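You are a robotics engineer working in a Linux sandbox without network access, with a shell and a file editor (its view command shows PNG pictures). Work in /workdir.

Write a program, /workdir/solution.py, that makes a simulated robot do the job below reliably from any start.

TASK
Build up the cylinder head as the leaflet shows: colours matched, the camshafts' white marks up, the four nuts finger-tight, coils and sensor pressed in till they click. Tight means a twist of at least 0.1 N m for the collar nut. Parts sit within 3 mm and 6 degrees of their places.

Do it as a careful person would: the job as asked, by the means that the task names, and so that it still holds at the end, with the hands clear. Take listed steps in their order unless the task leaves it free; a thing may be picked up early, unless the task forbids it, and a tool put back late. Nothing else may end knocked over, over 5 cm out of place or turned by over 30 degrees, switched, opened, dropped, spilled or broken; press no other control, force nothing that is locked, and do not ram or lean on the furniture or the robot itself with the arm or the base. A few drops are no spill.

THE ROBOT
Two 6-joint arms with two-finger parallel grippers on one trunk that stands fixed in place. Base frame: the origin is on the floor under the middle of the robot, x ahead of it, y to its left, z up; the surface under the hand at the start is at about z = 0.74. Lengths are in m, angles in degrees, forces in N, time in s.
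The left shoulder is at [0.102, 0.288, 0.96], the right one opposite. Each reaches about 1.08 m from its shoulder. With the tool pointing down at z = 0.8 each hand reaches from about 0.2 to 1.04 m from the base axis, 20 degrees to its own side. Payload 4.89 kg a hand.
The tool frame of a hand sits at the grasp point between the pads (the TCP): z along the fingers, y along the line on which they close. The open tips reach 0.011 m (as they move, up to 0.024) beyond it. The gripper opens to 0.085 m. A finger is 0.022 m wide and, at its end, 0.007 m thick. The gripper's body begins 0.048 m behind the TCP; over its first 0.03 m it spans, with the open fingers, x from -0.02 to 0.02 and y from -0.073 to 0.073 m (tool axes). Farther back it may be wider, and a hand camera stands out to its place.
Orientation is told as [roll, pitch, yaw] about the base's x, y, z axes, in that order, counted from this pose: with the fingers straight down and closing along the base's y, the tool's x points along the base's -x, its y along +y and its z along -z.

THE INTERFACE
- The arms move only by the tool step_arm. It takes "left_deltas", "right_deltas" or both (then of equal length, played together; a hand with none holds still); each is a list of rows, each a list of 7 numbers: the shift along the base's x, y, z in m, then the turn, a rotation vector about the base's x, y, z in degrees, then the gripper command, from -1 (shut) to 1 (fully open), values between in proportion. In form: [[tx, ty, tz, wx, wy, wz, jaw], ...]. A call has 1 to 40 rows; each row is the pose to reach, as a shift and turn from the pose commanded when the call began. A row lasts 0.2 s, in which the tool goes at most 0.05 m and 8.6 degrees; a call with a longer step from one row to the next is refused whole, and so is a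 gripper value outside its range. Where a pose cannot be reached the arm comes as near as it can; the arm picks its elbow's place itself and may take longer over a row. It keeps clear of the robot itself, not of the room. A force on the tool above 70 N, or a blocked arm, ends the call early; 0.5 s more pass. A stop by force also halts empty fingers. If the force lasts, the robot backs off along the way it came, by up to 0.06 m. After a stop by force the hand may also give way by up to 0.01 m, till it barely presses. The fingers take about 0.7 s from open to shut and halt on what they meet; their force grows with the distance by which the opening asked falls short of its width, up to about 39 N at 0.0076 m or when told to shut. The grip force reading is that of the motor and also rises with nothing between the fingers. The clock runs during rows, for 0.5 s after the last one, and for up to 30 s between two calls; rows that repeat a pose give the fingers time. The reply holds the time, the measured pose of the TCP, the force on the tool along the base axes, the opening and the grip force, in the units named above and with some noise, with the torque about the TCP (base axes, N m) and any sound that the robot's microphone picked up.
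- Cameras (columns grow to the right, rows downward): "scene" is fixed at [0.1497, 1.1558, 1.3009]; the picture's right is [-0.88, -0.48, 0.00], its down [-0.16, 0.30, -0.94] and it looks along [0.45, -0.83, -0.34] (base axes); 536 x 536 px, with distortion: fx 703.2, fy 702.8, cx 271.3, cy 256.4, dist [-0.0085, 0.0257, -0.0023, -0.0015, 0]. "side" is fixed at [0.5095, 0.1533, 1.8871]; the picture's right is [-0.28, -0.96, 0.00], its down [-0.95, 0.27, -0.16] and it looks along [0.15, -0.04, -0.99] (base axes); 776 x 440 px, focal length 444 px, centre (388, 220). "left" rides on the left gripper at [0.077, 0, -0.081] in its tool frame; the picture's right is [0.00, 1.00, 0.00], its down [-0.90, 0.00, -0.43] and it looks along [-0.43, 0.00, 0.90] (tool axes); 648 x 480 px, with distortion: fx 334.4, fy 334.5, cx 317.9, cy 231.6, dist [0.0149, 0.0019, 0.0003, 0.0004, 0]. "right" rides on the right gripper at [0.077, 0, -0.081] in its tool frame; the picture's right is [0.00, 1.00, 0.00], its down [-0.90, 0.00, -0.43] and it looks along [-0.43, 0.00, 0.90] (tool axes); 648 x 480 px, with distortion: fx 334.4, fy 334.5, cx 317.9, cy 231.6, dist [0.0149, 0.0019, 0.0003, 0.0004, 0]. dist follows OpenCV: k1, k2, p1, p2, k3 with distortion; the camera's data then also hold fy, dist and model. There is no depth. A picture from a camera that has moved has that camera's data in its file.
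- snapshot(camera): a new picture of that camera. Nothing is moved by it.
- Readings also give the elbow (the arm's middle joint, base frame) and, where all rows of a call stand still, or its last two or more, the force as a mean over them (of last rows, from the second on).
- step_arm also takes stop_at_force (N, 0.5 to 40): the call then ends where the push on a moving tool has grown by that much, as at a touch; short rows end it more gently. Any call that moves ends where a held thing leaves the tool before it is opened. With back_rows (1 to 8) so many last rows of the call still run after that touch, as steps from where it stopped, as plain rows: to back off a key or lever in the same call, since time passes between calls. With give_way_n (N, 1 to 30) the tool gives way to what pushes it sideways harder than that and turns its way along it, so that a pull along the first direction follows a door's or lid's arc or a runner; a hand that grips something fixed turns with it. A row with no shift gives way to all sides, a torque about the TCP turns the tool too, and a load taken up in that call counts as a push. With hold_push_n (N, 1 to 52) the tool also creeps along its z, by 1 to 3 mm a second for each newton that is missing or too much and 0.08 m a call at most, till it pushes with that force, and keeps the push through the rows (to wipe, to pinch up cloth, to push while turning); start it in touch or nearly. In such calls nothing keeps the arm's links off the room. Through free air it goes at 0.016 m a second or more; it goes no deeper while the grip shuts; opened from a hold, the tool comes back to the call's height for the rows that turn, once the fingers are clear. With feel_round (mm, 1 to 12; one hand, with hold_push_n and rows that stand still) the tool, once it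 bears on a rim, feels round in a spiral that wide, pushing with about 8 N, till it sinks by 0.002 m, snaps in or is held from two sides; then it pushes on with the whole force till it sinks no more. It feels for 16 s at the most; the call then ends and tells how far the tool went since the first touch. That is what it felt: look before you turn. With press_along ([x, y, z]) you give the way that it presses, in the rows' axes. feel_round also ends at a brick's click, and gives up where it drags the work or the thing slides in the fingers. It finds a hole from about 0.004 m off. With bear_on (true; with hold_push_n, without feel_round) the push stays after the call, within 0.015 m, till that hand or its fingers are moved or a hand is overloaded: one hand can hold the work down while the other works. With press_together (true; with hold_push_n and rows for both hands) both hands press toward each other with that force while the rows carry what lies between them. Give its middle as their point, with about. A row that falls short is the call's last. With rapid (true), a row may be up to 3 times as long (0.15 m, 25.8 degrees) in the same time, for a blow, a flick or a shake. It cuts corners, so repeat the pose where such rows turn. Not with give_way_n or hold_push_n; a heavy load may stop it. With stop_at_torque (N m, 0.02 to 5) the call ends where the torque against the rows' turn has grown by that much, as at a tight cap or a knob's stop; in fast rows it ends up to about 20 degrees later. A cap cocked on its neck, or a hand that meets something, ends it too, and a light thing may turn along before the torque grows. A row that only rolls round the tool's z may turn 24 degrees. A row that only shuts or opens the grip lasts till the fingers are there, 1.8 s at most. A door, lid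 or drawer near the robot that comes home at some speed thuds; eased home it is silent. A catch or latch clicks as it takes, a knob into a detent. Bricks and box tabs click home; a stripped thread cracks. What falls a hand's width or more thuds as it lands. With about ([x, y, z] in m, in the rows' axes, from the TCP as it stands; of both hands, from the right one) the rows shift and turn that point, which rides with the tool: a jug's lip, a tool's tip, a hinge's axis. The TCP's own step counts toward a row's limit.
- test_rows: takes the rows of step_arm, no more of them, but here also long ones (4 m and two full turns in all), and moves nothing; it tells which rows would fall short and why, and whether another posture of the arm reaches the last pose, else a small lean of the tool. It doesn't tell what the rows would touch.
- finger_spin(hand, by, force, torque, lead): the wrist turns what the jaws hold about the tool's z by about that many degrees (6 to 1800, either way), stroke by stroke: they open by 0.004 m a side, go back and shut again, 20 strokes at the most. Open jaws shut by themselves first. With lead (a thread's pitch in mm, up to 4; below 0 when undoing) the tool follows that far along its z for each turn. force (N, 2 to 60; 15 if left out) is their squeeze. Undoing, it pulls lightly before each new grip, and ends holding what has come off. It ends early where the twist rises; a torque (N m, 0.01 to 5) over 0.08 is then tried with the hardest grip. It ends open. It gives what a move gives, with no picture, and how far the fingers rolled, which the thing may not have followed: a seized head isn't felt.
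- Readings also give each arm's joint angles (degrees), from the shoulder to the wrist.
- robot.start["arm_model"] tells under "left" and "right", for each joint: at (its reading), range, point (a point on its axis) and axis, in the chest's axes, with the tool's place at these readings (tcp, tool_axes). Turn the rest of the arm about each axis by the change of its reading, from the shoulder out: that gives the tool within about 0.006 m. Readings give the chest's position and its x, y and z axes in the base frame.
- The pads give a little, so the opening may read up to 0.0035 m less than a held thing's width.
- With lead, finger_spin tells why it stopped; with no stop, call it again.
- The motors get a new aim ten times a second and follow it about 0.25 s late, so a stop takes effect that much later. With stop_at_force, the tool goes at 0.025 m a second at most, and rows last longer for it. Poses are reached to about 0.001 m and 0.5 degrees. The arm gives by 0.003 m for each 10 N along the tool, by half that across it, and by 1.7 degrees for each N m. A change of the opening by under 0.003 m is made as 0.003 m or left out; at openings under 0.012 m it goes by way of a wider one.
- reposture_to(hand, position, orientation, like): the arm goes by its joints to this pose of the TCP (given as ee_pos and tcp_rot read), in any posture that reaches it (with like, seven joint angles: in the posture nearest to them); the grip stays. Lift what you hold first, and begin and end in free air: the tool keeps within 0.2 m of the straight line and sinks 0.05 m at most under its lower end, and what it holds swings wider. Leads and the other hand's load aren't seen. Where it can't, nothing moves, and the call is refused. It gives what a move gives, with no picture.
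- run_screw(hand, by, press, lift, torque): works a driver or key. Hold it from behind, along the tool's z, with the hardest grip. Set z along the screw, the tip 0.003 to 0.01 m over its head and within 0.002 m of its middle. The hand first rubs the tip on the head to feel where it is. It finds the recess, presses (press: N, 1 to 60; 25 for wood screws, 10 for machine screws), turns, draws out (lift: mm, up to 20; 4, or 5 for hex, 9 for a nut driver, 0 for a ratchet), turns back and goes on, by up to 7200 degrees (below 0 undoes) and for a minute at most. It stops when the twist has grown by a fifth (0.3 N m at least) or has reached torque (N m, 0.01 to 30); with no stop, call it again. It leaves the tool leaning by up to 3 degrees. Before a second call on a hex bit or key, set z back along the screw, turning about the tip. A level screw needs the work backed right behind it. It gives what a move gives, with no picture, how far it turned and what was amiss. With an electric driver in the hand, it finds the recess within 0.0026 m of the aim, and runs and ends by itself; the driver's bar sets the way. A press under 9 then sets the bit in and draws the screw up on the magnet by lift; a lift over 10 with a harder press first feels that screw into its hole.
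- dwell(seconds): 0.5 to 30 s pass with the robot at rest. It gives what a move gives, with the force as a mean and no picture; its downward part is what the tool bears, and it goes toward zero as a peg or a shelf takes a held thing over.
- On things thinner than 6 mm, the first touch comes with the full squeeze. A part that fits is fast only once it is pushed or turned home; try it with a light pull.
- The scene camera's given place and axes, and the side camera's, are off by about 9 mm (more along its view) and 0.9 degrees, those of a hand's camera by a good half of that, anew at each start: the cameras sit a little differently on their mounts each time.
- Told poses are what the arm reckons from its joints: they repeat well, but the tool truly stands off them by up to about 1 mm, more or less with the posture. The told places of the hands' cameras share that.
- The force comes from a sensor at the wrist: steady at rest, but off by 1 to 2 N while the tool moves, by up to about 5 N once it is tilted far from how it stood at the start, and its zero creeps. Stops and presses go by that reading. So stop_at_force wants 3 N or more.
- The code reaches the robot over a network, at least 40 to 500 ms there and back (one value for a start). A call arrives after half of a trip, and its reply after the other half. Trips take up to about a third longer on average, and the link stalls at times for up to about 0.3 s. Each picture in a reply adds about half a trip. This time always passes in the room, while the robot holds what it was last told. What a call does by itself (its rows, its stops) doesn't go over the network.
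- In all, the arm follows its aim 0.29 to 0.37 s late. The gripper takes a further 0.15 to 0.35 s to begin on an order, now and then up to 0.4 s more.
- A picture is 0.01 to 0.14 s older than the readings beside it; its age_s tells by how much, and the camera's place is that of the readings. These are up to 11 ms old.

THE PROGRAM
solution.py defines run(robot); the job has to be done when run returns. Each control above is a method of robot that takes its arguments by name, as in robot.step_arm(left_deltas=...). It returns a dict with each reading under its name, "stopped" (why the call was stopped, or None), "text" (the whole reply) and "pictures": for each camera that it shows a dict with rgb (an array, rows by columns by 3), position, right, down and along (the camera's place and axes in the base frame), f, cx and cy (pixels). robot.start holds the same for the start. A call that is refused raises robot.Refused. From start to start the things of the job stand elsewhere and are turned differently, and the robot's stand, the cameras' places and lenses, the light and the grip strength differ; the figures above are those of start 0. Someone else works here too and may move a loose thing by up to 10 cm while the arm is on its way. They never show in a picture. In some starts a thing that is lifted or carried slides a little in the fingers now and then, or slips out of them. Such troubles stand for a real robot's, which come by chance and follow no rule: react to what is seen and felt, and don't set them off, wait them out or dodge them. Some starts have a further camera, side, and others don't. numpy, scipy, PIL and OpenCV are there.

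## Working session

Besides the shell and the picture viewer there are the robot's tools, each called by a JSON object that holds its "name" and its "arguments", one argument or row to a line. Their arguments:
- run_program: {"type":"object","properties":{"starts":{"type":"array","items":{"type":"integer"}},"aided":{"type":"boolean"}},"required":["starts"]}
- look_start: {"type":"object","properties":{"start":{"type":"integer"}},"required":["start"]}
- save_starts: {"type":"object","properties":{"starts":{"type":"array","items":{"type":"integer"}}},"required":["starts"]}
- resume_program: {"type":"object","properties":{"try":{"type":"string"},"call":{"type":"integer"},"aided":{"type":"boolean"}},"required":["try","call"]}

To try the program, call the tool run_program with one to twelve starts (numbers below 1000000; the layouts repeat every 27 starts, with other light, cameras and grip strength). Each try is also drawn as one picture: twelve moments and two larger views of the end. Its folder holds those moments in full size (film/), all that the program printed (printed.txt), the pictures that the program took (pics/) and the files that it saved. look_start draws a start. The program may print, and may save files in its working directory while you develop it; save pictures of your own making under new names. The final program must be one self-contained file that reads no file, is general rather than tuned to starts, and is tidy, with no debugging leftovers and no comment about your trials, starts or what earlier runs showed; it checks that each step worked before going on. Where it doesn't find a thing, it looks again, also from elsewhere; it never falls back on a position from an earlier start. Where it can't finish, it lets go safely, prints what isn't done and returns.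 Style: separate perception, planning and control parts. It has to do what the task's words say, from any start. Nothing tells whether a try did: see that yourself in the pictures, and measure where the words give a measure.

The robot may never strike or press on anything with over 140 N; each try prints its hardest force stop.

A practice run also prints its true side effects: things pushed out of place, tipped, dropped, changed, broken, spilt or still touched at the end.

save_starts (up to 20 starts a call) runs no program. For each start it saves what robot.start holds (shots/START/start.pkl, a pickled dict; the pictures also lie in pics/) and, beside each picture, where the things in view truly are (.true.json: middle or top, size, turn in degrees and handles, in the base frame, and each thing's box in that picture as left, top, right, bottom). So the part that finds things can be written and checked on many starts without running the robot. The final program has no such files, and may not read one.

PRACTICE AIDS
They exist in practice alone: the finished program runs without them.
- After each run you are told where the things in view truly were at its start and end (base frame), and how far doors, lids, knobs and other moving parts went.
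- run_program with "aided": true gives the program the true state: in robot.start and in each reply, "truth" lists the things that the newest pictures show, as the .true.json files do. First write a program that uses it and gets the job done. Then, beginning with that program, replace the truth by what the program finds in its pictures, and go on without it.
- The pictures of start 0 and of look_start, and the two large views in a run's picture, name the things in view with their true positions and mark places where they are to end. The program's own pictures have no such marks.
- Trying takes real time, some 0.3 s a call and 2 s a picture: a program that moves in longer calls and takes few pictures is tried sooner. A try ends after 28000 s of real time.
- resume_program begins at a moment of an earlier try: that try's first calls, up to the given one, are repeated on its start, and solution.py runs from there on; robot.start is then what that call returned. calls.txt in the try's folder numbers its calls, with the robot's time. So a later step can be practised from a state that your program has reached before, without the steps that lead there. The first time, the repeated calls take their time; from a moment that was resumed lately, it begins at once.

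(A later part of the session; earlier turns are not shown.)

```bash
cd /workdir && cat src/80_job.py
```

```text
# ======================================================================================
# CONTROL: taking, carrying and placing parts
# ======================================================================================

class Handler(Lookout):
    """Takes parts and puts them down. held is the part in the hand, and hold the tool's pose in that part's frame."""

    def __init__(self, robot):
        super().__init__(robot)
        self.held, self.hold, self.width = None, None, None

    def inspect(self, thing, move=None):
        """Looks at a part from close by, to take its pose anew and to see that its neighbours are still there."""
        wishes = dict(arms=[move.arm], wrist=move.arm.kinematics.solve(move.take)[0][5]) if move else {}
        plain = thing.kind not in CAMSHAFTS.values() and thing.kind.lies_as_usual(thing.pose)
        views = self.look_round(thing.middle, close_range(thing.kind), (10,) if plain else (10, 35), **wishes)
        if views and not self.scene.track(thing, views):
            self.lose(thing)
        log('inspected', thing.kind.name, thing.middle * 1000, thing.pose[2, :3])  #dev
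        for other in self.scene.forget_gone(views) if views else ():
            self.lose(other)
        return views

    def lose(self, thing):
        """Looks for a thing that isn't where it was, and breaks off the present move."""
        if thing in self.scene.things:
            self.scene.things.remove(thing)
        if thing.kind in PARTS:
            self.look_for(thing.kind, thing.middle)
        else:
            self.scene.search(self.look_round(thing.middle, (0.4, 0.44, 0.36), (8, 28)))
        raise Trouble(f"a {thing.kind.name} was not where it had been")

    def take_hold(self, thing, move, views):
        """Brings the open fingers round a part, after a last look, and shuts them."""
        arm, before = move.arm, thing.pose
        top = place(thing.pose, thing.kind.skin)
        top = top[np.linalg.norm((top - move.take[:3, 3])[:, :2], axis=1) < 0.07, 2].max(initial=0.0)
        rise = max(top + 0.022 - place(move.take, fingertip(move.width) * EZ)[2], 0.025)
        self.travel(arm, arm.planner.drawn_in(shifted(move.take, rise * EZ), 4 * MM), opening=move.opening)
        view = arm.look()
        if view.shows(thing.middle[None], self.scene.solids(thing))[0] and not self.scene.track(thing, [view]):
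            self.lose(thing)
        if not self.scene.track(thing, views + [view]) or apart(before, thing.pose)[0] > 2.5 * MM:
            raise Trouble(f"a {thing.kind.name} has moved")
        take = thing.pose @ inverse(before) @ move.take
        log('last look', (thing.pose[:3, 3] - before[:3, 3]) * 1000)  #dev
        way = glide(arm.aim, shifted(take, (rise - 0.018) * EZ), step=0.02)
        met = arm.follow(np.concatenate([way, glide(way[-1], take, step=0.005)]), stop_at_force=5)
        if not met:
            arm.grip(0.0)
        if met or not -4 * MM < arm.opening - move.width < 3 * MM:
            log('MISSED', met, arm.opening, move.width)  #dev
            arm.barred.append(take)
            arm.grip(max(move.opening, arm.opening + 3 * MM))
            arm.rise(0.045)
            self.lose(thing)
        self.held, self.hold, self.width = thing, move.hold, arm.opening
        arm.load = tuple(moved(thing.kind.solids, inverse(self.hold)))

    def check_grip(self):
        """Makes sure that the part is still in the fingers; else looks for it."""
        arm, thing = self.active, self.held
        thing.pose = arm.pose @ inverse(self.hold)
        if arm.opening < 6 * MM:
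            log('DROPPED', thing.kind.name, thing.middle * 1000)  #dev
            self.held, arm.load = None, ()
            arm.rise(0.05)
            self.lose(thing)

    def let_go(self):
        arm, thing = self.active, self.held
        thing.pose = arm.pose @ inverse(self.hold)
        arm.grip(max(self.width, min(arm.opening, self.width + 2 * MM)) + HANDLING[thing.kind].release)
        self.held, arm.load = None, ()
        arm.rise(0.045)

    def carry(self, target):
        arm = self.active
        way = low_way(arm, arm.aim, target, self.held, self.hold, self.scene, self.obstacles(arm, self.held))
        if way is None: log('ODD: no low way')  #dev
        try:
            self.travel(arm, target, self.held, way=way)
        finally:
            self.check_grip()

    def hover(self, goal, rise):
        """Carries the held part to this height above its goal and takes a new measure of how it is held."""
        arm = self.active
        for _ in range(3):
            self.carry(shifted(goal @ self.hold, rise * EZ))
            view = arm.look()
            before, hold = self.hold, held_pose(self.held.kind, self.hold, view)
            if hold is not None:
                self.hold = hold
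                arm.load = tuple(moved(self.held.kind.solids, inverse(hold)))
            if np.less(apart(before, self.hold), (5 * MM, 6)).all():
                break
        return view

    def put_down(self, goal):
        arm = self.active
        self.hover(goal, 0.012)
        arm.slide(shifted(goal @ self.hold, 0.005 * EZ))
        arm.feel_down(0.014, 3.5, 1.2 * MM)
        self.check_grip()
        self.let_go()

    def free_hand(self):
        """After a mishap, puts a part that is still held down on the bench."""
        if self.held:
            self.active.grip(0.0)
            self.check_grip()
            goal = plan_put_down(self.scene, self.arms, self.active, self.held, self.hold, self.width)
            if goal is None:
                self.active.feel_down(0.2, 3.5, 4 * MM)
                self.let_go()
            else:
                self.put_down(goal)


# ======================================================================================
# CONTROL: the assembly
# ======================================================================================

NUT_TWIST = 0.25
PRESS_FORCES = (18, 28, 38, 50)
ROLL_LIMIT = 3.0
ATTEMPTS = 14


class Job(Handler):
    def handiest_arms(self):
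        return sorted(self.arms, key=lambda arm: arm is not self.active)

    def next_part(self, seat):
        """The loose part of the seat's kind that is best taken next, with its move if there is one."""
        if not self.scene.loose(seat.kind):
            self.look_for(seat.kind, self.scene.head[:3, 3])
            raise Trouble(f"a {seat.kind.name} had to be looked for")
        plans = []
        for thing in sorted(self.scene.loose(seat.kind), key=lambda thing: np.linalg.norm(thing.middle - self.scene.head[:3, 3])):
            move, final = plan_move(self.scene, self.arms, thing, seat) or (None, False)
            if final or thing.middle[2] > self.scene.head[2, 3]:
                return thing, move
            plans.append((thing, move))
        return min(plans, key=lambda plan: plan[1] is None)

    def bring(self, seat):
        """Moves a part to the seat, or one step nearer to that."""
        thing, move = self.next_part(seat)
        views = self.inspect(thing, move)
        plan = plan_move(self.scene, self.arms, thing, seat)
        if plan is None:
            return self.drag_free(thing)
        move, final = plan
        log('==', seat.name, move.arm.side, 'cost', round(move.cost, 1), 'final', final, 'lean', round(angle_between(move.take[:3, 2], -EZ)), round(angle_between((move.goal @ move.hold)[:3, 2], -EZ)), 'to', move.goal[2, :3])  #dev
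        self.take_hold(thing, move, views)
        move.arm.rise(0.012, 0.008)
        self.check_grip()
        if final:
            self.insert(seat, move.goal)
        else:
            self.put_down(move.goal)

    def drag_free(self, thing):
        raise Trouble(f"a {thing.kind.name} can't be taken")

    def lower_into(self, seat, goal):
        """Lowers the held part into its seat as far as it goes without force."""
        arm, thing, handling = self.active, self.held, HANDLING[seat.kind]
        for _ in range(3):
            view = self.hover(goal, handling.entry + 0.008)
            head = self.scene.head_in(view, solids_of(self.scene.things))
            log('head seen off by', (head[:3, 3] - self.scene.head[:3, 3]) * 1000)  #dev
            home = shifted(goal, place(head, seat.pose[:3, 3]) - goal[:3, 3]) @ self.hold
            arm.settle(shifted(home, (handling.entry + 0.003) * EZ))
            self.check_grip()
            arm.feel_down(handling.entry + 0.007, handling.push, 2 * MM)
            self.check_grip()
            log('lowered', (arm.pose[:3, 3] - home[:3, 3]) * 1000, arm.force)  #dev
            if arm.pose[2, 3] - home[2, 3] > handling.stand:
                arm.press(10, feel_round=2.5)
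                self.check_grip()
                log('FELT ROUND', (arm.pose[:3, 3] - home[:3, 3]) * 1000, arm.force)  #dev
            if arm.pose[2, 3] - home[2, 3] < handling.stand:
                return
            arm.rise(handling.entry + 0.012 - (arm.pose[2, 3] - home[2, 3]))
        arm.barred.append(home)
        raise Trouble(f"the {seat.name} does not go in")

    def insert(self, seat, goal):
        arm, thing = self.active, self.held
        arm.clicked = False
        self.lower_into(seat, goal)
        thing.seat = seat
        if seat.kind is NUT:
            self.held, arm.load = None, ()
            return self.screw_down(thing)
        self.let_go()
        thing.pose, thing.finished = shifted(goal, seat.proud * EZ), False
        self.confirm(thing, [arm.look()])

    def confirm(self, thing, views):
        """Makes sure that a part sits in its seat, with a closer look if these views leave doubt."""
        if not self.scene.sits(thing, views):
            views = self.look_round(thing.middle, close_range(thing.kind), (12, 32))
            if views and not self.scene.sits(thing, views):
                self.lose(thing)
        if thing.kind in CAMSHAFTS.values():
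            log('roll', angle_between(thing.pose[:3, 0], EZ))  #dev
            thing.finished = angle_between(thing.pose[:3, 0], EZ) < ROLL_LIMIT
        elif not thing.seat.proud:
            thing.finished = True

    def finish(self, thing):
        """Does what is left to do on a part that sits in its seat."""
        if thing.kind is NUT:
            self.reach_for(thing, plan_spin(self.scene, self.handiest_arms(), thing), 0.024, 0.02)
            self.active.feel_down(0.02, 4, 3 * MM)
            self.screw_down(thing)
        elif thing.kind in (SENSOR, COIL):
            self.press_home(thing)
        else:
            self.confirm(thing, self.look_round(thing.middle, close_range(thing.kind), (10, 30)))
            if not thing.finished:
                self.true_up(thing)

    def reach_for(self, thing, plan, opening, rise):
        """Goes to this height above a planned tool pose at a part in the head, and gives that pose."""
        if plan is None:
            raise Trouble(f"the {thing.seat.name} can't be reached")
        arm, T = plan
        self.travel(arm, shifted(T, rise * EZ), opening=opening)
        arm.settle(shifted(T, rise * EZ))
        return T

    def true_up(self, thing):
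        """Rolls a camshaft in its saddles till its marks are up."""
        plan = plan_move(self.scene, self.arms, thing, thing.seat)
        if plan is None or not plan[1]:
            thing.seat = None
            raise Trouble(f"the {thing.kind.name} can't be rolled in place")
        arm, start = plan[0].arm, thing.pose
        log('TRUE UP', angle_between(thing.pose[:3, 0], EZ))  #dev
        self.take_hold(thing, plan[0], self.inspect(thing, plan[0]))
        roll = signed_angle(thing.pose[:3, 0], EZ, thing.pose[:3, 2])
        rolls = pose(R=turn(EZ, np.linspace(0, roll, int(abs(roll) / 4) + 2)[1:]))
        arm.follow(thing.pose @ rolls @ inverse(thing.pose) @ arm.aim, hold=1, stop_at_force=15)
        self.let_go()
        thing.pose = start
        self.confirm(thing, [arm.look()])

    def screw_down(self, thing):
        """Spins the nut between the fingers down its stud till it is tight."""
        arm, rolled, tight = self.active, 0.0, False
        home = self.scene.head @ thing.seat.pose
        turns = max(thing.pose[2, 3] - home[2, 3], 0.0) / THREAD_PITCH
        while rolled < 3200 and not tight:
            angle, stopped = arm.spin(1200, torque=NUT_TWIST)
            rolled, tight = rolled + max(angle, 150), "twist" in str(stopped)
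        log('spun', rolled, stopped, round(turns * 360))  #dev
        arm.grip(0.021)
        arm.rise(0.045)
        thing.pose, thing.finished = home, tight and rolled > 360 * (turns - 1.5)
        if not thing.finished:
            self.lose(thing)

    def press_home(self, thing):
        """Presses on top of a part with the shut fingers till it clicks."""
        home = self.reach_for(thing, plan_press(self.scene, self.handiest_arms(), thing), 0.0, 0.012)
        arm = self.active
        arm.feel_down(0.017, 4, 2 * MM)
        log('touched', (arm.pose[:3, 3] - home[:3, 3]) * 1000)  #dev
        if arm.pose[2, 3] > home[2, 3] - 3 * MM:
            for force in PRESS_FORCES:
                arm.press(force)
                if arm.clicked:
                    break
            log('pressed', force, arm.clicked, (arm.pose[:3, 3] - home[:3, 3]) * 1000)  #dev
        depth = home[2, 3] - arm.pose[2, 3]
        arm.rise(0.05)
        thing.finished, arm.clicked = -0.8 * MM < depth < 3 * MM or arm.clicked, False
        if not thing.finished:
            self.lose(thing)
        thing.pose = self.scene.head @ thing.seat.pose

    def fill(self, seat):
        last = None
        for _ in range(ATTEMPTS):
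            try:
                self.free_hand()
                thing = self.scene.part_in(seat)
                if thing is None:
                    self.bring(seat)
                elif not thing.finished:
                    self.finish(thing)
                else:
                    return
            except Trouble as trouble:
                log('TROUBLE', trouble)  #dev
                last = trouble
        if not self.is_done(seat):
            raise Trouble(f"the {seat.name} could not be fitted: {last}")

    def is_done(self, seat):
        thing = self.scene and self.scene.part_in(seat)
        return bool(thing and thing.finished)

    def look_over(self, seats):
        """Checks the parts in these seats from above."""
        views = self.look_round(self.scene.head[:3, 3] + 0.02 * EZ, (0.25, 0.29, 0.33), (8, 28))
        for thing in filter(None, map(self.scene.part_in, seats)):
            self.confirm(thing, views)

    def build(self):
        for number, stage in enumerate(STAGES):
            shafts = [seat for earlier in STAGES[:number] for seat in earlier if seat.kind in CAMSHAFTS.values()]
            for _ in range(3):
                for seat in shafts + stage:
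                    self.fill(seat)
                try:
                    self.look_over(shafts + stage)
                except Trouble as trouble:
                    log('TROUBLE', trouble)  #dev
                if all(map(self.is_done, shafts + stage)):
                    break

    def stand_clear(self):
        """Puts down what is still held and takes the hands away."""
        for _ in range(3):
            try:
                self.free_hand()
                return self.active and self.park(self.active)
            except Trouble:
                continue


def run(robot):
    job = Job(robot)
    try:
        job.survey()
        job.build()
    except Trouble as trouble:
        print(f"Stopped: {trouble}.")
    job.stand_clear()
    left = [seat.name for seat in SEATS if not job.is_done(seat)]
    print("Not done: " + ", ".join(left) if left else "The cylinder head is built up.")
```

```bash
cd /workdir && cat src/56_grasps.py src/53_carrying.py src/54_views.py
```

```text
def grasp(point, pitch, width, cost, lead=0.0, aside=0.0, frame=np.eye(3)):
    """A way to hold a part: the tool's pose in the part's frame, the part's width there and a cost.

    The pads close along the frame's y, and the fingers point along its -z, turned by pitch about y.
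    The fingertips reach lead mm beyond the point, and the point lies aside mm off their middle.
    """
    R = frame @ turn(EY, pitch) @ TOOL_DOWN
    return pose(np.array(point) * MM + R @ [aside * MM, 0, lead * MM - fingertip(width * MM)], R), width * MM, cost


def upright_grasps(width, lows, pitches):
    """Grasps of a round part from above, with the fingertips' lower corners at these heights and costs."""
    return [grasp((0, 0, low + (11 - abs(aside)) * abs(np.sin(np.radians(pitch)))), pitch, width,
                  cost + (pitch / 22) ** 2, aside=aside)
            for low, cost in lows for pitch in pitches for aside in [np.clip(pitch / 6, -6, 6)]]


def both_ways(angles):
    return sorted({sign * angle for angle in angles for sign in (-1, 1)})


class Handling:
    """How a kind of part is held and fitted.

    spins are the turns about its z that leave it as it is, and skews the angles by which the pads may
    meet it askew. stages are poses in which it may be put down on the way to its seat, the nearest to
    that first. It enters its seat from entry mm above, under a push in N, and is in once it stands
    less than stand mm above. A move that costs more than fair is better made by way of the bench.
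    """

    def __init__(self, grasps, spins, stages, entry, stand, fair, skews=(0,), release=6.0, push=6.0):
        holds, widths, costs = zip(*grasps)
        self.holds, self.widths, self.costs = np.array(holds), np.array(widths), np.array(costs)
        self.spins, self.skews = pose(R=turn(EZ, np.array(spins, float))), np.array(skews, float)
        self.stages, self.entry, self.stand = stages, entry * MM, stand * MM
        self.fair, self.release, self.push = fair, release * MM, push


ALL_ROUND = range(0, 360, 15)
SIDEWAYS = turn(EY, 90)


def tappet_handling(kind, width):
    grasps = upright_grasps(width, [(16.3, 0.0), (8, 0.3)], both_ways([0, 12, 24, 36, 46]))
    grasps += [grasp((0, 0, 17), pitch, width, 2.5, aside=aside) for pitch in both_ways([0, 6]) for aside in (-7, 0, 7)]
    grasps += [grasp((0, 0, 12), pitch, width, 3.0 + 1 / lead, lead) for pitch in both_ways(range(45, 181, 15)) for lead in (1.5, 6)]
    grasps += [grasp((0, 0, 12), 0, 24, 4.0, lead, frame=turn(EX, way)) for way in (-90, 90) for lead in (-4, 4)]
    grasps += [grasp((0, 0, 7.7), 180, width, 3.0)]
    return Handling(grasps, ALL_ROUND, kind.rests, 15, 6, 2.8, both_ways([0, 10, 20]), push=8.0)


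def camshaft_handling(kind):
    grasps = [grasp((0, 0, 0), pitch, 18.4, min(abs(roll) / 30, 2) ** 2 + abs(roll) / 300 + (pitch / 14) ** 2 + (8 - lead) / 6, lead,
                    frame=turn(EZ, roll) @ SIDEWAYS @ turn(EZ, flip))
              for roll in both_ways([0, 5, 10, 16, 24, 34, 46, *range(60, 181, 15)]) for flip in (0, 180)
              for pitch in both_ways([0, 5, 15] if abs(roll) < 65 else [0, 10]) for lead in (7, 4.5)]
    stages = [kind.rests[1] @ pose(R=turn(EZ, roll)) for roll in sorted(both_ways(range(0, 180, 25)), key=abs)]
    return Handling(grasps, [0], stages, 10, 4, 4.0, release=3.5, push=8.0)


def bridge_handling():
    grasps = [grasp((0, along, low + 11 * abs(np.sin(np.radians(pitch)))), pitch, 20,
                    (pitch / 22) ** 2 + abs(along) / 25 + (along / 40) ** 4 + low / 15, frame=turn(EZ, 90))
              for pitch in both_ways([0, 12, 24, 36]) for along in both_ways([0, 22, 45, 60]) for low in (12.3, 8, 4)]
    grasps += [grasp((0, along, 10), pitch, 20, 5 + abs(along) / 25, 3 - abs(pitch) / 15, frame=turn(EY, roll) @ turn(EZ, 90))
               for roll in (0, 90, 180, 270) for pitch in both_ways([0, 20, 40, 50]) for along in both_ways([0, 16, 56])]
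    on_end = pose([0, 0, 73 * MM], turn(EX, 90))
    return Handling(grasps, [0, 180], [BRIDGE.rests[0], on_end, *BRIDGE.rests[1:]], STUD_TOP - WALL_TOP, 5, 3.6, both_ways([0, 8, 16, 24, 32]))


def nut_handling():
    grasps = upright_grasps(14.4, [(5, 0.0)], both_ways([0, 2, 4, 6, 12, 24, 36, 46, 56]))
    grasps += [grasp((0, 0, 9), pitch, 14.4, 6.0, lead, 5 * np.sign(pitch)) for pitch in both_ways([68, 80, 92, 104]) for lead in (1, 4)]
    grasps += [grasp((0, 0, 2), pitch, 17.4, 7.0, lead) for pitch in both_ways(range(90, 181, 15)) for lead in (2, 5)]
    stages = [resting(0), resting(8, 65), resting(11, 55), resting(12, -8), resting(17, -28), resting(14, -90)]
    return Handling(grasps, ALL_ROUND, stages, 9.5, 8.7, 3.0, both_ways([0, 12]), push=4.0)


def stem_handling(kind, width, start, middle, entry, stem, along_stem):
    """For a part that lies on the bench and goes upright into a hole."""
    grasps = [grasp((0, 0, start), pitch, width, (pitch / 40) ** 2) for pitch in both_ways([0, 15, 30, 37, 45, 52])]
    grasps += [grasp((0, 0, middle), pitch, width, 1.0, 5) for pitch in both_ways([65, 78, 90, 102, 115, 128])]
    grasps += [grasp((0, 0, z), pitch, stem, 4.0 + 1 / lead, lead)
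               for z in along_stem for pitch in both_ways([65, 90, 115, 135]) for lead in (2, 4)]
    return Handling(grasps, ALL_ROUND, [kind.rests[0], kind.rests[2]], entry, 6, 4.8, both_ways([0, 12, 24]))


HANDLING = {TAPPETS["blue"]: tappet_handling(TAPPETS["blue"], 28), TAPPETS["red"]: tappet_handling(TAPPETS["red"], 25),
            **{kind: camshaft_handling(kind) for kind in CAMSHAFTS.values()}, BRIDGE: bridge_handling(), NUT: nut_handling(),
            SENSOR: stem_handling(SENSOR, 23.6, 24.5, 29, 20, 14, (6,)), COIL: stem_handling(COIL, 30, 78, 85, 29, 19.5, (12, 28, 45, 62))}


class Move:
    """A planned transfer of a part by one arm. It is taken at a tool pose, and then held at hold in its own frame."""

    def __init__(self, arm, cost, hold, width, take, opening, goal):
        self.arm, self.cost, self.hold, self.width = arm, cost, hold, width
        self.take, self.opening, self.goal = take, opening, goal


def rate(arm, poses, opening, obstacles, rise):
    """The costs of coming down to these tool poses from this much higher; infinite where it can't be done."""
    planner, body = arm.planner, hand_body(round(opening, 3))
    costs = np.full(len(poses), np.inf)
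    lean = angle_between(poses[:, :3, 2], -EZ)
    keep = np.flatnonzero((lean < 66) & planner.reaches(poses) & planner.reaches(shifted(poses, rise * EZ), 2 * MM))
    room = np.full(len(poses), 4 * MM)
    for height in np.unique([0.0, 0.008, 0.018, 0.032, 0.05, max(rise, 0.05)]):
        if len(keep):
            path = planner.drawn_in(shifted(poses[keep], height * EZ), 2 * MM)
            room[keep] = np.minimum(room[keep], planner.clearance(path, body, obstacles, 4 * MM))
            keep = keep[room[keep] > -1.2 * MM]
    joints, spare, _ = arm.kinematics.solve(poses[keep])
    costs[keep] = (lean[keep] / 50 + (1 - room[keep] / (4 * MM)) / 2 + np.maximum(-room[keep], 0) / MM
                   + np.maximum(0.04 - spare, 0) / 0.06
                   + np.abs(joints[:, 5]) / 400 + np.maximum(np.abs(joints[:, 5]) - 150, 0) / 40)
    for T in arm.barred:
        near = np.linalg.norm(poses[:, :3, 3] - T[:3, 3], axis=1) < 0.012
        costs += 1.5 * near * (np.einsum("nij,ij->n", poses[:, :3, :3], T[:3, :3]) > 2.9)
    return costs


class Choices:
    """The cheapest tool pose for each way to hold a part that lies at T, worked out when first asked for."""

    def __init__(self, arm, kind, T, obstacles, taking, seated=False):
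        self.arm, self.handling, self.T, self.obstacles = arm, HANDLING[kind], T, obstacles
        self.kind, self.taking, self.seated, self.known = kind, taking, seated, {}
        self.own = moved(kind.solids, T)

    def __getitem__(self, style):
        if style not in self.known:
            self.known[style] = self.taken(style) if self.taking else self.left(style)
        return self.known[style]

    def taken(self, style):
        handling, width = self.handling, self.handling.widths[style]
        pads = pose((fingertip(width) - 4 * MM) * EZ)
        skews = pads @ pose(R=turn(EX, handling.skews)) @ inverse(pads)
        spins = np.repeat(handling.spins, len(skews), axis=0)
        poses = self.T @ spins @ handling.holds[style] @ np.tile(skews, (len(handling.spins), 1, 1))
        extra = np.tile((handling.skews / 9) ** 2, len(handling.spins))
        options = []
        for gap, cost in ((16 * MM, 0.0), (9 * MM, 0.6), (5 * MM, 2.0)):
            costs = rate(self.arm, poses, width + gap, self.obstacles + self.own, 0.02) + extra + cost
            best = np.argmin(costs)
            options.append((costs[best], self.T @ spins[best], poses[best], width + gap))
            if costs[best] < 1.0 + cost:
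                break
        return min(options, key=lambda option: option[0])

    def left(self, style):
        handling, hold = self.handling, self.handling.holds[style]
        poses = self.T @ handling.spins @ hold
        rise = handling.entry + 0.012 if self.seated else 0.02
        costs = rate(self.arm, poses, handling.widths[style] + handling.release, self.obstacles, rise)
        costs += self.seated * (angle_between(poses[:, :3, 2], -EZ) / 50) ** 2
        if self.seated and self.kind is NUT:
            lean = angle_between(hold[:3, 2], -EZ)
            costs += np.abs(self.arm.kinematics.solve(poses)[0][:, 5]) / 100 + (lean / 4 if lean < 7 else np.inf)
        best = np.argmin(costs)
        return costs[best], self.T @ handling.spins[best]


def cheapest_move(picks, drops, limit=np.inf):
    """The cheapest transfer between two sets of choices of one arm, or None."""
    handling, best = picks.handling, None
    for style in np.argsort(handling.costs, kind="stable"):
        cost = handling.costs[style]
        if cost >= limit:
            break
        if cost + picks.known.get(style, [0])[0] < limit and cost + drops[style][0] < limit \
                and cost + drops[style][0] + picks[style][0] < limit:
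            limit = cost + drops[style][0] + picks[style][0]
            _, T, take, opening = picks[style]
            best = Move(picks.arm, limit, handling.holds[style], handling.widths[style], take, opening, drops[style][1])
    return best


def surroundings(scene, arms, arm, *without):
    """What an arm has to keep clear of while the other one is parked."""
    return scene.obstacles(*without) + [solid for other in arms if other is not arm for solid in other.solids(other.parking)]


def plan_reach(scene, arms, thing, poses, opening, extra=0.0):
    """The arm and the one of these tool poses at a part in the head that suit best; or None."""
    options = [(rate(arm, poses, opening, surroundings(scene, arms, arm, thing), 0.02) + extra + 0.3 * i, arm) for i, arm in enumerate(arms)]
    costs, arm = min(options, key=lambda option: option[0].min())
    return (arm, poses[np.argmin(costs)]) if np.isfinite(costs.min()) else None


def plan_press(scene, arms, thing):
    """The arm and its tool pose with the shut fingertips on top of a part that sits home; or None."""
    top = place(scene.head @ thing.seat.pose, thing.kind.skin[:, 2].max() * EZ)
    turns = orientations((0, 6, 12), 15)
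    poses = pose(top - fingertip(0.0) * turns[:, :, 2], turns)
    return plan_reach(scene, arms, thing, poses, 0.0, angle_between(turns[:, :, 2], -EZ) / 4)


def plan_spin(scene, arms, thing):
    """The arm and its tool pose with the open fingers round a nut that stands on its stud; or None."""
    handling = HANDLING[NUT]
    holds = (handling.spins[:, None] @ handling.holds[handling.costs < 0.1]).reshape(-1, 4, 4)
    poses = pose(place(scene.head, thing.seat.pose[:3, 3]) * [1, 1, 0] + thing.pose[2, 3] * EZ) @ holds
    return plan_reach(scene, arms, thing, poses, 0.024, angle_between(poses[:, :3, 2], -EZ) / 4)


def plan_move(scene, arms, thing, seat):
    """The transfer that brings a part to its seat, or else to a place on the bench from which it gets there better.

    Gives the move and whether it ends at the seat; None if the part can't be taken.
    """
    kind, handling = thing.kind, HANDLING[thing.kind]

    def choices(T, taking, seated=False):
        return {arm: Choices(arm, kind, T, surroundings(scene, arms, arm, thing), taking, seated) for arm in arms}

    def cheapest(sources, targets, limit):
        best = None
        for arm in arms:
            best = cheapest_move(sources[arm], targets[arm], best.cost - 0.3 if best else limit) or best
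        return best

    picks, seats = choices(thing.pose, True), choices(scene.head @ seat.pose, False, True)
    direct = cheapest(picks, seats, np.inf)
    if direct and (direct.cost < handling.fair or thing.seat):
        return direct, True
    if not any(np.isfinite(picks[arm][style][0]) for style in range(len(handling.holds)) for arm in arms):
        return None
    best, total = None, direct.cost - 1.0 if direct else np.inf
    for T in stopovers(scene, arms, thing, handling.stages[0]):
        first = cheapest(picks, choices(T, False), np.inf)
        second = first and cheapest(choices(T, True), seats, total)
        if second and second.cost + first.cost / 5 < total:
            best, total = first, second.cost + first.cost / 5
            if second.cost < handling.fair - 1.0:
                break
    if best or direct:
        return (best, False) if best else (direct, True)
    for stage in handling.stages[1:]:
        for T in stopovers(scene, arms, thing, stage, 2):
            first = cheapest(picks, choices(T, False), np.inf)
            if first:
                return first, False
    return None


def plan_put_down(scene, arms, arm, thing, hold, width):
    """A pose on the bench in which the arm can leave the part as it holds it; or None."""
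    handling, obstacles = HANDLING[thing.kind], surroundings(scene, arms, arm, thing)
    for stage in handling.stages:
        for T in stopovers(scene, [arm], thing, stage):
            poses = T @ handling.spins
            costs = rate(arm, poses @ hold, width + handling.release, obstacles, 0.02)
            if np.isfinite(costs.min()):
                return poses[np.argmin(costs)]
    return None


def stopovers(scene, arms, thing, rest, count=5):
    """Poses on free parts of the bench in which a part may be put down in this rest, the handiest first."""
    kind, spots = thing.kind, scene.free_spots(0.035)
    if not len(spots):
        return
    reach = np.array([np.linalg.norm((spots - arm.kinematics.shoulder)[:, :2], axis=1) for arm in arms])
    solids = scene.solids(thing)
    room = np.min([solid.distance(spots + 0.01 * EZ) for solid in solids], axis=0)
    costs = np.abs(reach.max(0) - 0.6) / 0.15 - np.minimum(room, 0.09) / 0.03 - np.minimum(scene.to_edge(spots), 0.1) / 0.04
    for _ in range(count):
        spot = spots[np.argmin(costs)]
        costs[np.linalg.norm(spots - spot, axis=1) < 0.08] += 10
        for yaw in [0] if abs(rest[2, 2]) > 0.999 and kind is not BRIDGE else range(0, 360, 45):
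            T = pose(spot, turn(EZ, yaw)) @ pose(-place(rest, kind.middle) * [1, 1, 0]) @ rest
            points = place(T, kind.skin)
            if min(solid.distance(points).min() for solid in solids) > 0.015 and scene.to_edge(points).min() > 0.02:
                yield T


def carrying_turns(A, B, long_way):
    """Tool orientations from A's to B's that turn the load about the vertical and tip it no more than needed."""
    tip = swing(A[:3, :3] @ B[2, :3], EZ)
    yaw = heading(B[:3, :3] @ A[:3, :3].T @ tip.T @ EX)
    yaw -= 360.0 * np.sign(yaw) * long_way
    shares = np.linspace(0, 1, int(np.hypot(yaw, np.linalg.norm(turn_vector(tip))) / 10) + 2)
    return turn(EZ, shares * yaw) @ Rotation.from_rotvec(np.outer(shares, turn_vector(tip)), degrees=True).as_matrix() @ A[:3, :3]


def cheapest_path(heights, risks, wrists, first, last, step):
    """The cheapest path between two nodes of a lattice of orientations and places, as indices; or None."""
    nodes = np.arange(heights.size).reshape(heights.shape)
    edges = []
    for turning, x, y in product((0, 1), (-1, 0, 1), (-1, 0, 1)):
        a = nodes[:len(nodes) - turning, 1:-1, 1:-1].ravel()
        b = a + (turning * nodes.shape[1] + x) * nodes.shape[2] + y
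        length = step * np.linalg.norm([turning, x, y]) + np.abs(heights.take(a) - heights.take(b)) + 1e-6
        cost = length * (risks.take(a) + risks.take(b))
        edges.append(np.array([cost, a, b])[:, np.isfinite(cost) & (np.abs(wrists.take(a) - wrists.take(b)) < 60)])
    cost, a, b = np.concatenate(edges, axis=1)
    graph = csr_matrix((cost, (a.astype(int), b.astype(int))), shape=(nodes.size,) * 2)
    _, before = dijkstra(graph, indices=nodes[first], return_predecessors=True)
    path = [nodes[last]]
    while before[path[-1]] >= 0:
        path.append(before[path[-1]])
    return np.unravel_index(path[::-1], nodes.shape) if len(path) > 1 else None


def low_way(arm, A, B, thing, hold, scene, obstacles):
    """A way to carry a part from tool pose A to B close over the bench, so that it can't fall far; or None."""
    step, gap, body = 10 * MM, 10 * MM, arm.body()
    middle = place(inverse(hold), thing.kind.middle)
    shape, load = body.points.reshape(-1, 3) - middle, place(inverse(hold), thing.kind.skin) - middle
    ends = np.array([place(A, middle), place(B, middle)])
    low, high = ends.min(0) - 0.16, ends.max(0) + 0.16
    places = np.stack(np.meshgrid(*(np.arange(low[i], high[i], step) for i in (0, 1)), [0.0], indexing="ij"), -1)[:, :, 0]
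    first, last = (tuple(np.round((end - low)[:2] / step).astype(int)) for end in ends)
    relief = Relief(scene.obstacles(thing), low - 0.15, high + 0.15, step / 2, gap)
    ground = Relief(scene.obstacles(thing), low, high, step / 2).under(places)
    clutter = 4.0 * (maximum_filter(ground, 3) > scene.level + 3 * MM)
    brink = 1 + np.exp(np.clip(0.09 - scene.to_edge(places), -1, 0.12) / 0.03)
    for long_way in (False, True):
        turns = carrying_turns(A, B, long_way)
        heights = np.array([relief.bearing(places, shape @ R.T) for R in turns]) + MM
        falls = heights + (turns[:, 2] @ load.T).min(1)[:, None, None] - minimum_filter(ground, 3)
        poses = pose(places + heights[..., None] * EZ - (turns @ middle)[:, None, None], turns[:, None, None])
        usable = arm.planner.reaches(poses, 2 * MM, 1.0)
        usable[0][first] = usable[-1][last] = True
        risks = np.where(usable, 1 + clutter + brink * falls / 0.015, np.inf)
        path = cheapest_path(heights, risks, arm.kinematics.solve(poses)[0][..., 5], (0, *first), (-1, *last), step)
        if path is not None:
            points = uniform_filter1d(places[path[1:]], 3, axis=0, mode="nearest")
            points[[0, -1]] = ends
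            points[:, 2] = maximum_filter(heights[path], 3)
            points[[0, -1], 2] = np.maximum(points[[0, -1], 2], ends[:, 2])
            stops = np.concatenate([A[None], pose(points - turns[path[0]] @ middle, turns[path[0]]), B[None]])
            way = arm.planner.drawn_in(in_rows(stops, 0.016, 7.0), MM)
            if arm.planner.keeps_clear(np.concatenate([A[None], way]), body, obstacles, 0.0):
                return way
    return None


def in_rows(stops, step, turn_step):
    """A way through these poses, the first left out, in even rows of at most this length and turn."""
    sizes = [max(np.divide(apart(a, b), (step, turn_step))) + 1e-6 for a, b in zip(stops, stops[1:])]
    marks = np.r_[0, np.cumsum(sizes)]
    rows = np.interp(np.linspace(0, marks[-1], int(marks[-1]) + 2)[1:], marks, np.arange(len(stops)))
    return np.array([between(stops[i], stops[i + 1], row - i) for row in rows for i in [min(int(row), len(stops) - 2)]])


def orientations(leans, spin_step=20):
    """Tool orientations with each of these leans, in eight directions, and with spins all round."""
    vectors = [lean * turn(EZ, way) @ EX for lean in leans for way in range(0, 360, 45 if lean else 360)]
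    spins = np.arange(-180.0, 180.0, spin_step)
    return tool_rotation(np.repeat(vectors, len(spins), axis=0), np.tile(spins, len(vectors)))


VIEW_TURNS = orientations((0, 14, 28, 42))
VIEW_AIM = unit([0.0, -0.12, 1.0])


def best_view(arm, target, distances, obstacles, slant=10.0, wrist=None, avoid=()):
    """The tool pose from which the arm's camera best sees the target, and its cost; or None.

    slant is the wanted angle of the view from the vertical, wrist the wanted angle of the last
    joint, and avoid lists camera places that the view should differ from.
    """
    turns = np.tile(VIEW_TURNS, (len(distances), 1, 1))
    distance = np.repeat(distances, len(VIEW_TURNS))
    sight = turns @ arm.mount[:3, :3] @ VIEW_AIM
    eyes = target - sight * distance[:, None]
    poses = pose(eyes - turns @ arm.mount[:3, 3], turns)
    wrists = arm.kinematics.solve(poses)[0][:, 5]
    wanted = arm.wrist if wrist is None else wrist
    cost = (np.abs(angle_between(sight, -EZ) - slant) / 10 + angle_between(turns[:, :, 2], -EZ) / 40
            + np.abs(wrists - wanted) / (120 if wrist is None else 15) + np.abs(distance - distances[0]) / 0.04)
    for eye in avoid:
        cost += np.maximum(30 - angle_between(sight, target - eye), 0) / 4
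    order = np.argsort(cost)
    order = order[arm.planner.reaches(poses[order], 15 * MM)]
    body = arm.body()
    for batch in np.array_split(order, len(order) // 40 + 1):
        for i in batch[arm.planner.clearance(poses[batch], body, obstacles, 0.02) > 0.012] if len(batch) else ():
            if not hidden(eyes[i], (target - 0.02 * sight[i])[None], [s for s in obstacles if s.distance(target) > 0]).any():
                return poses[i], cost[i]
    return None
```

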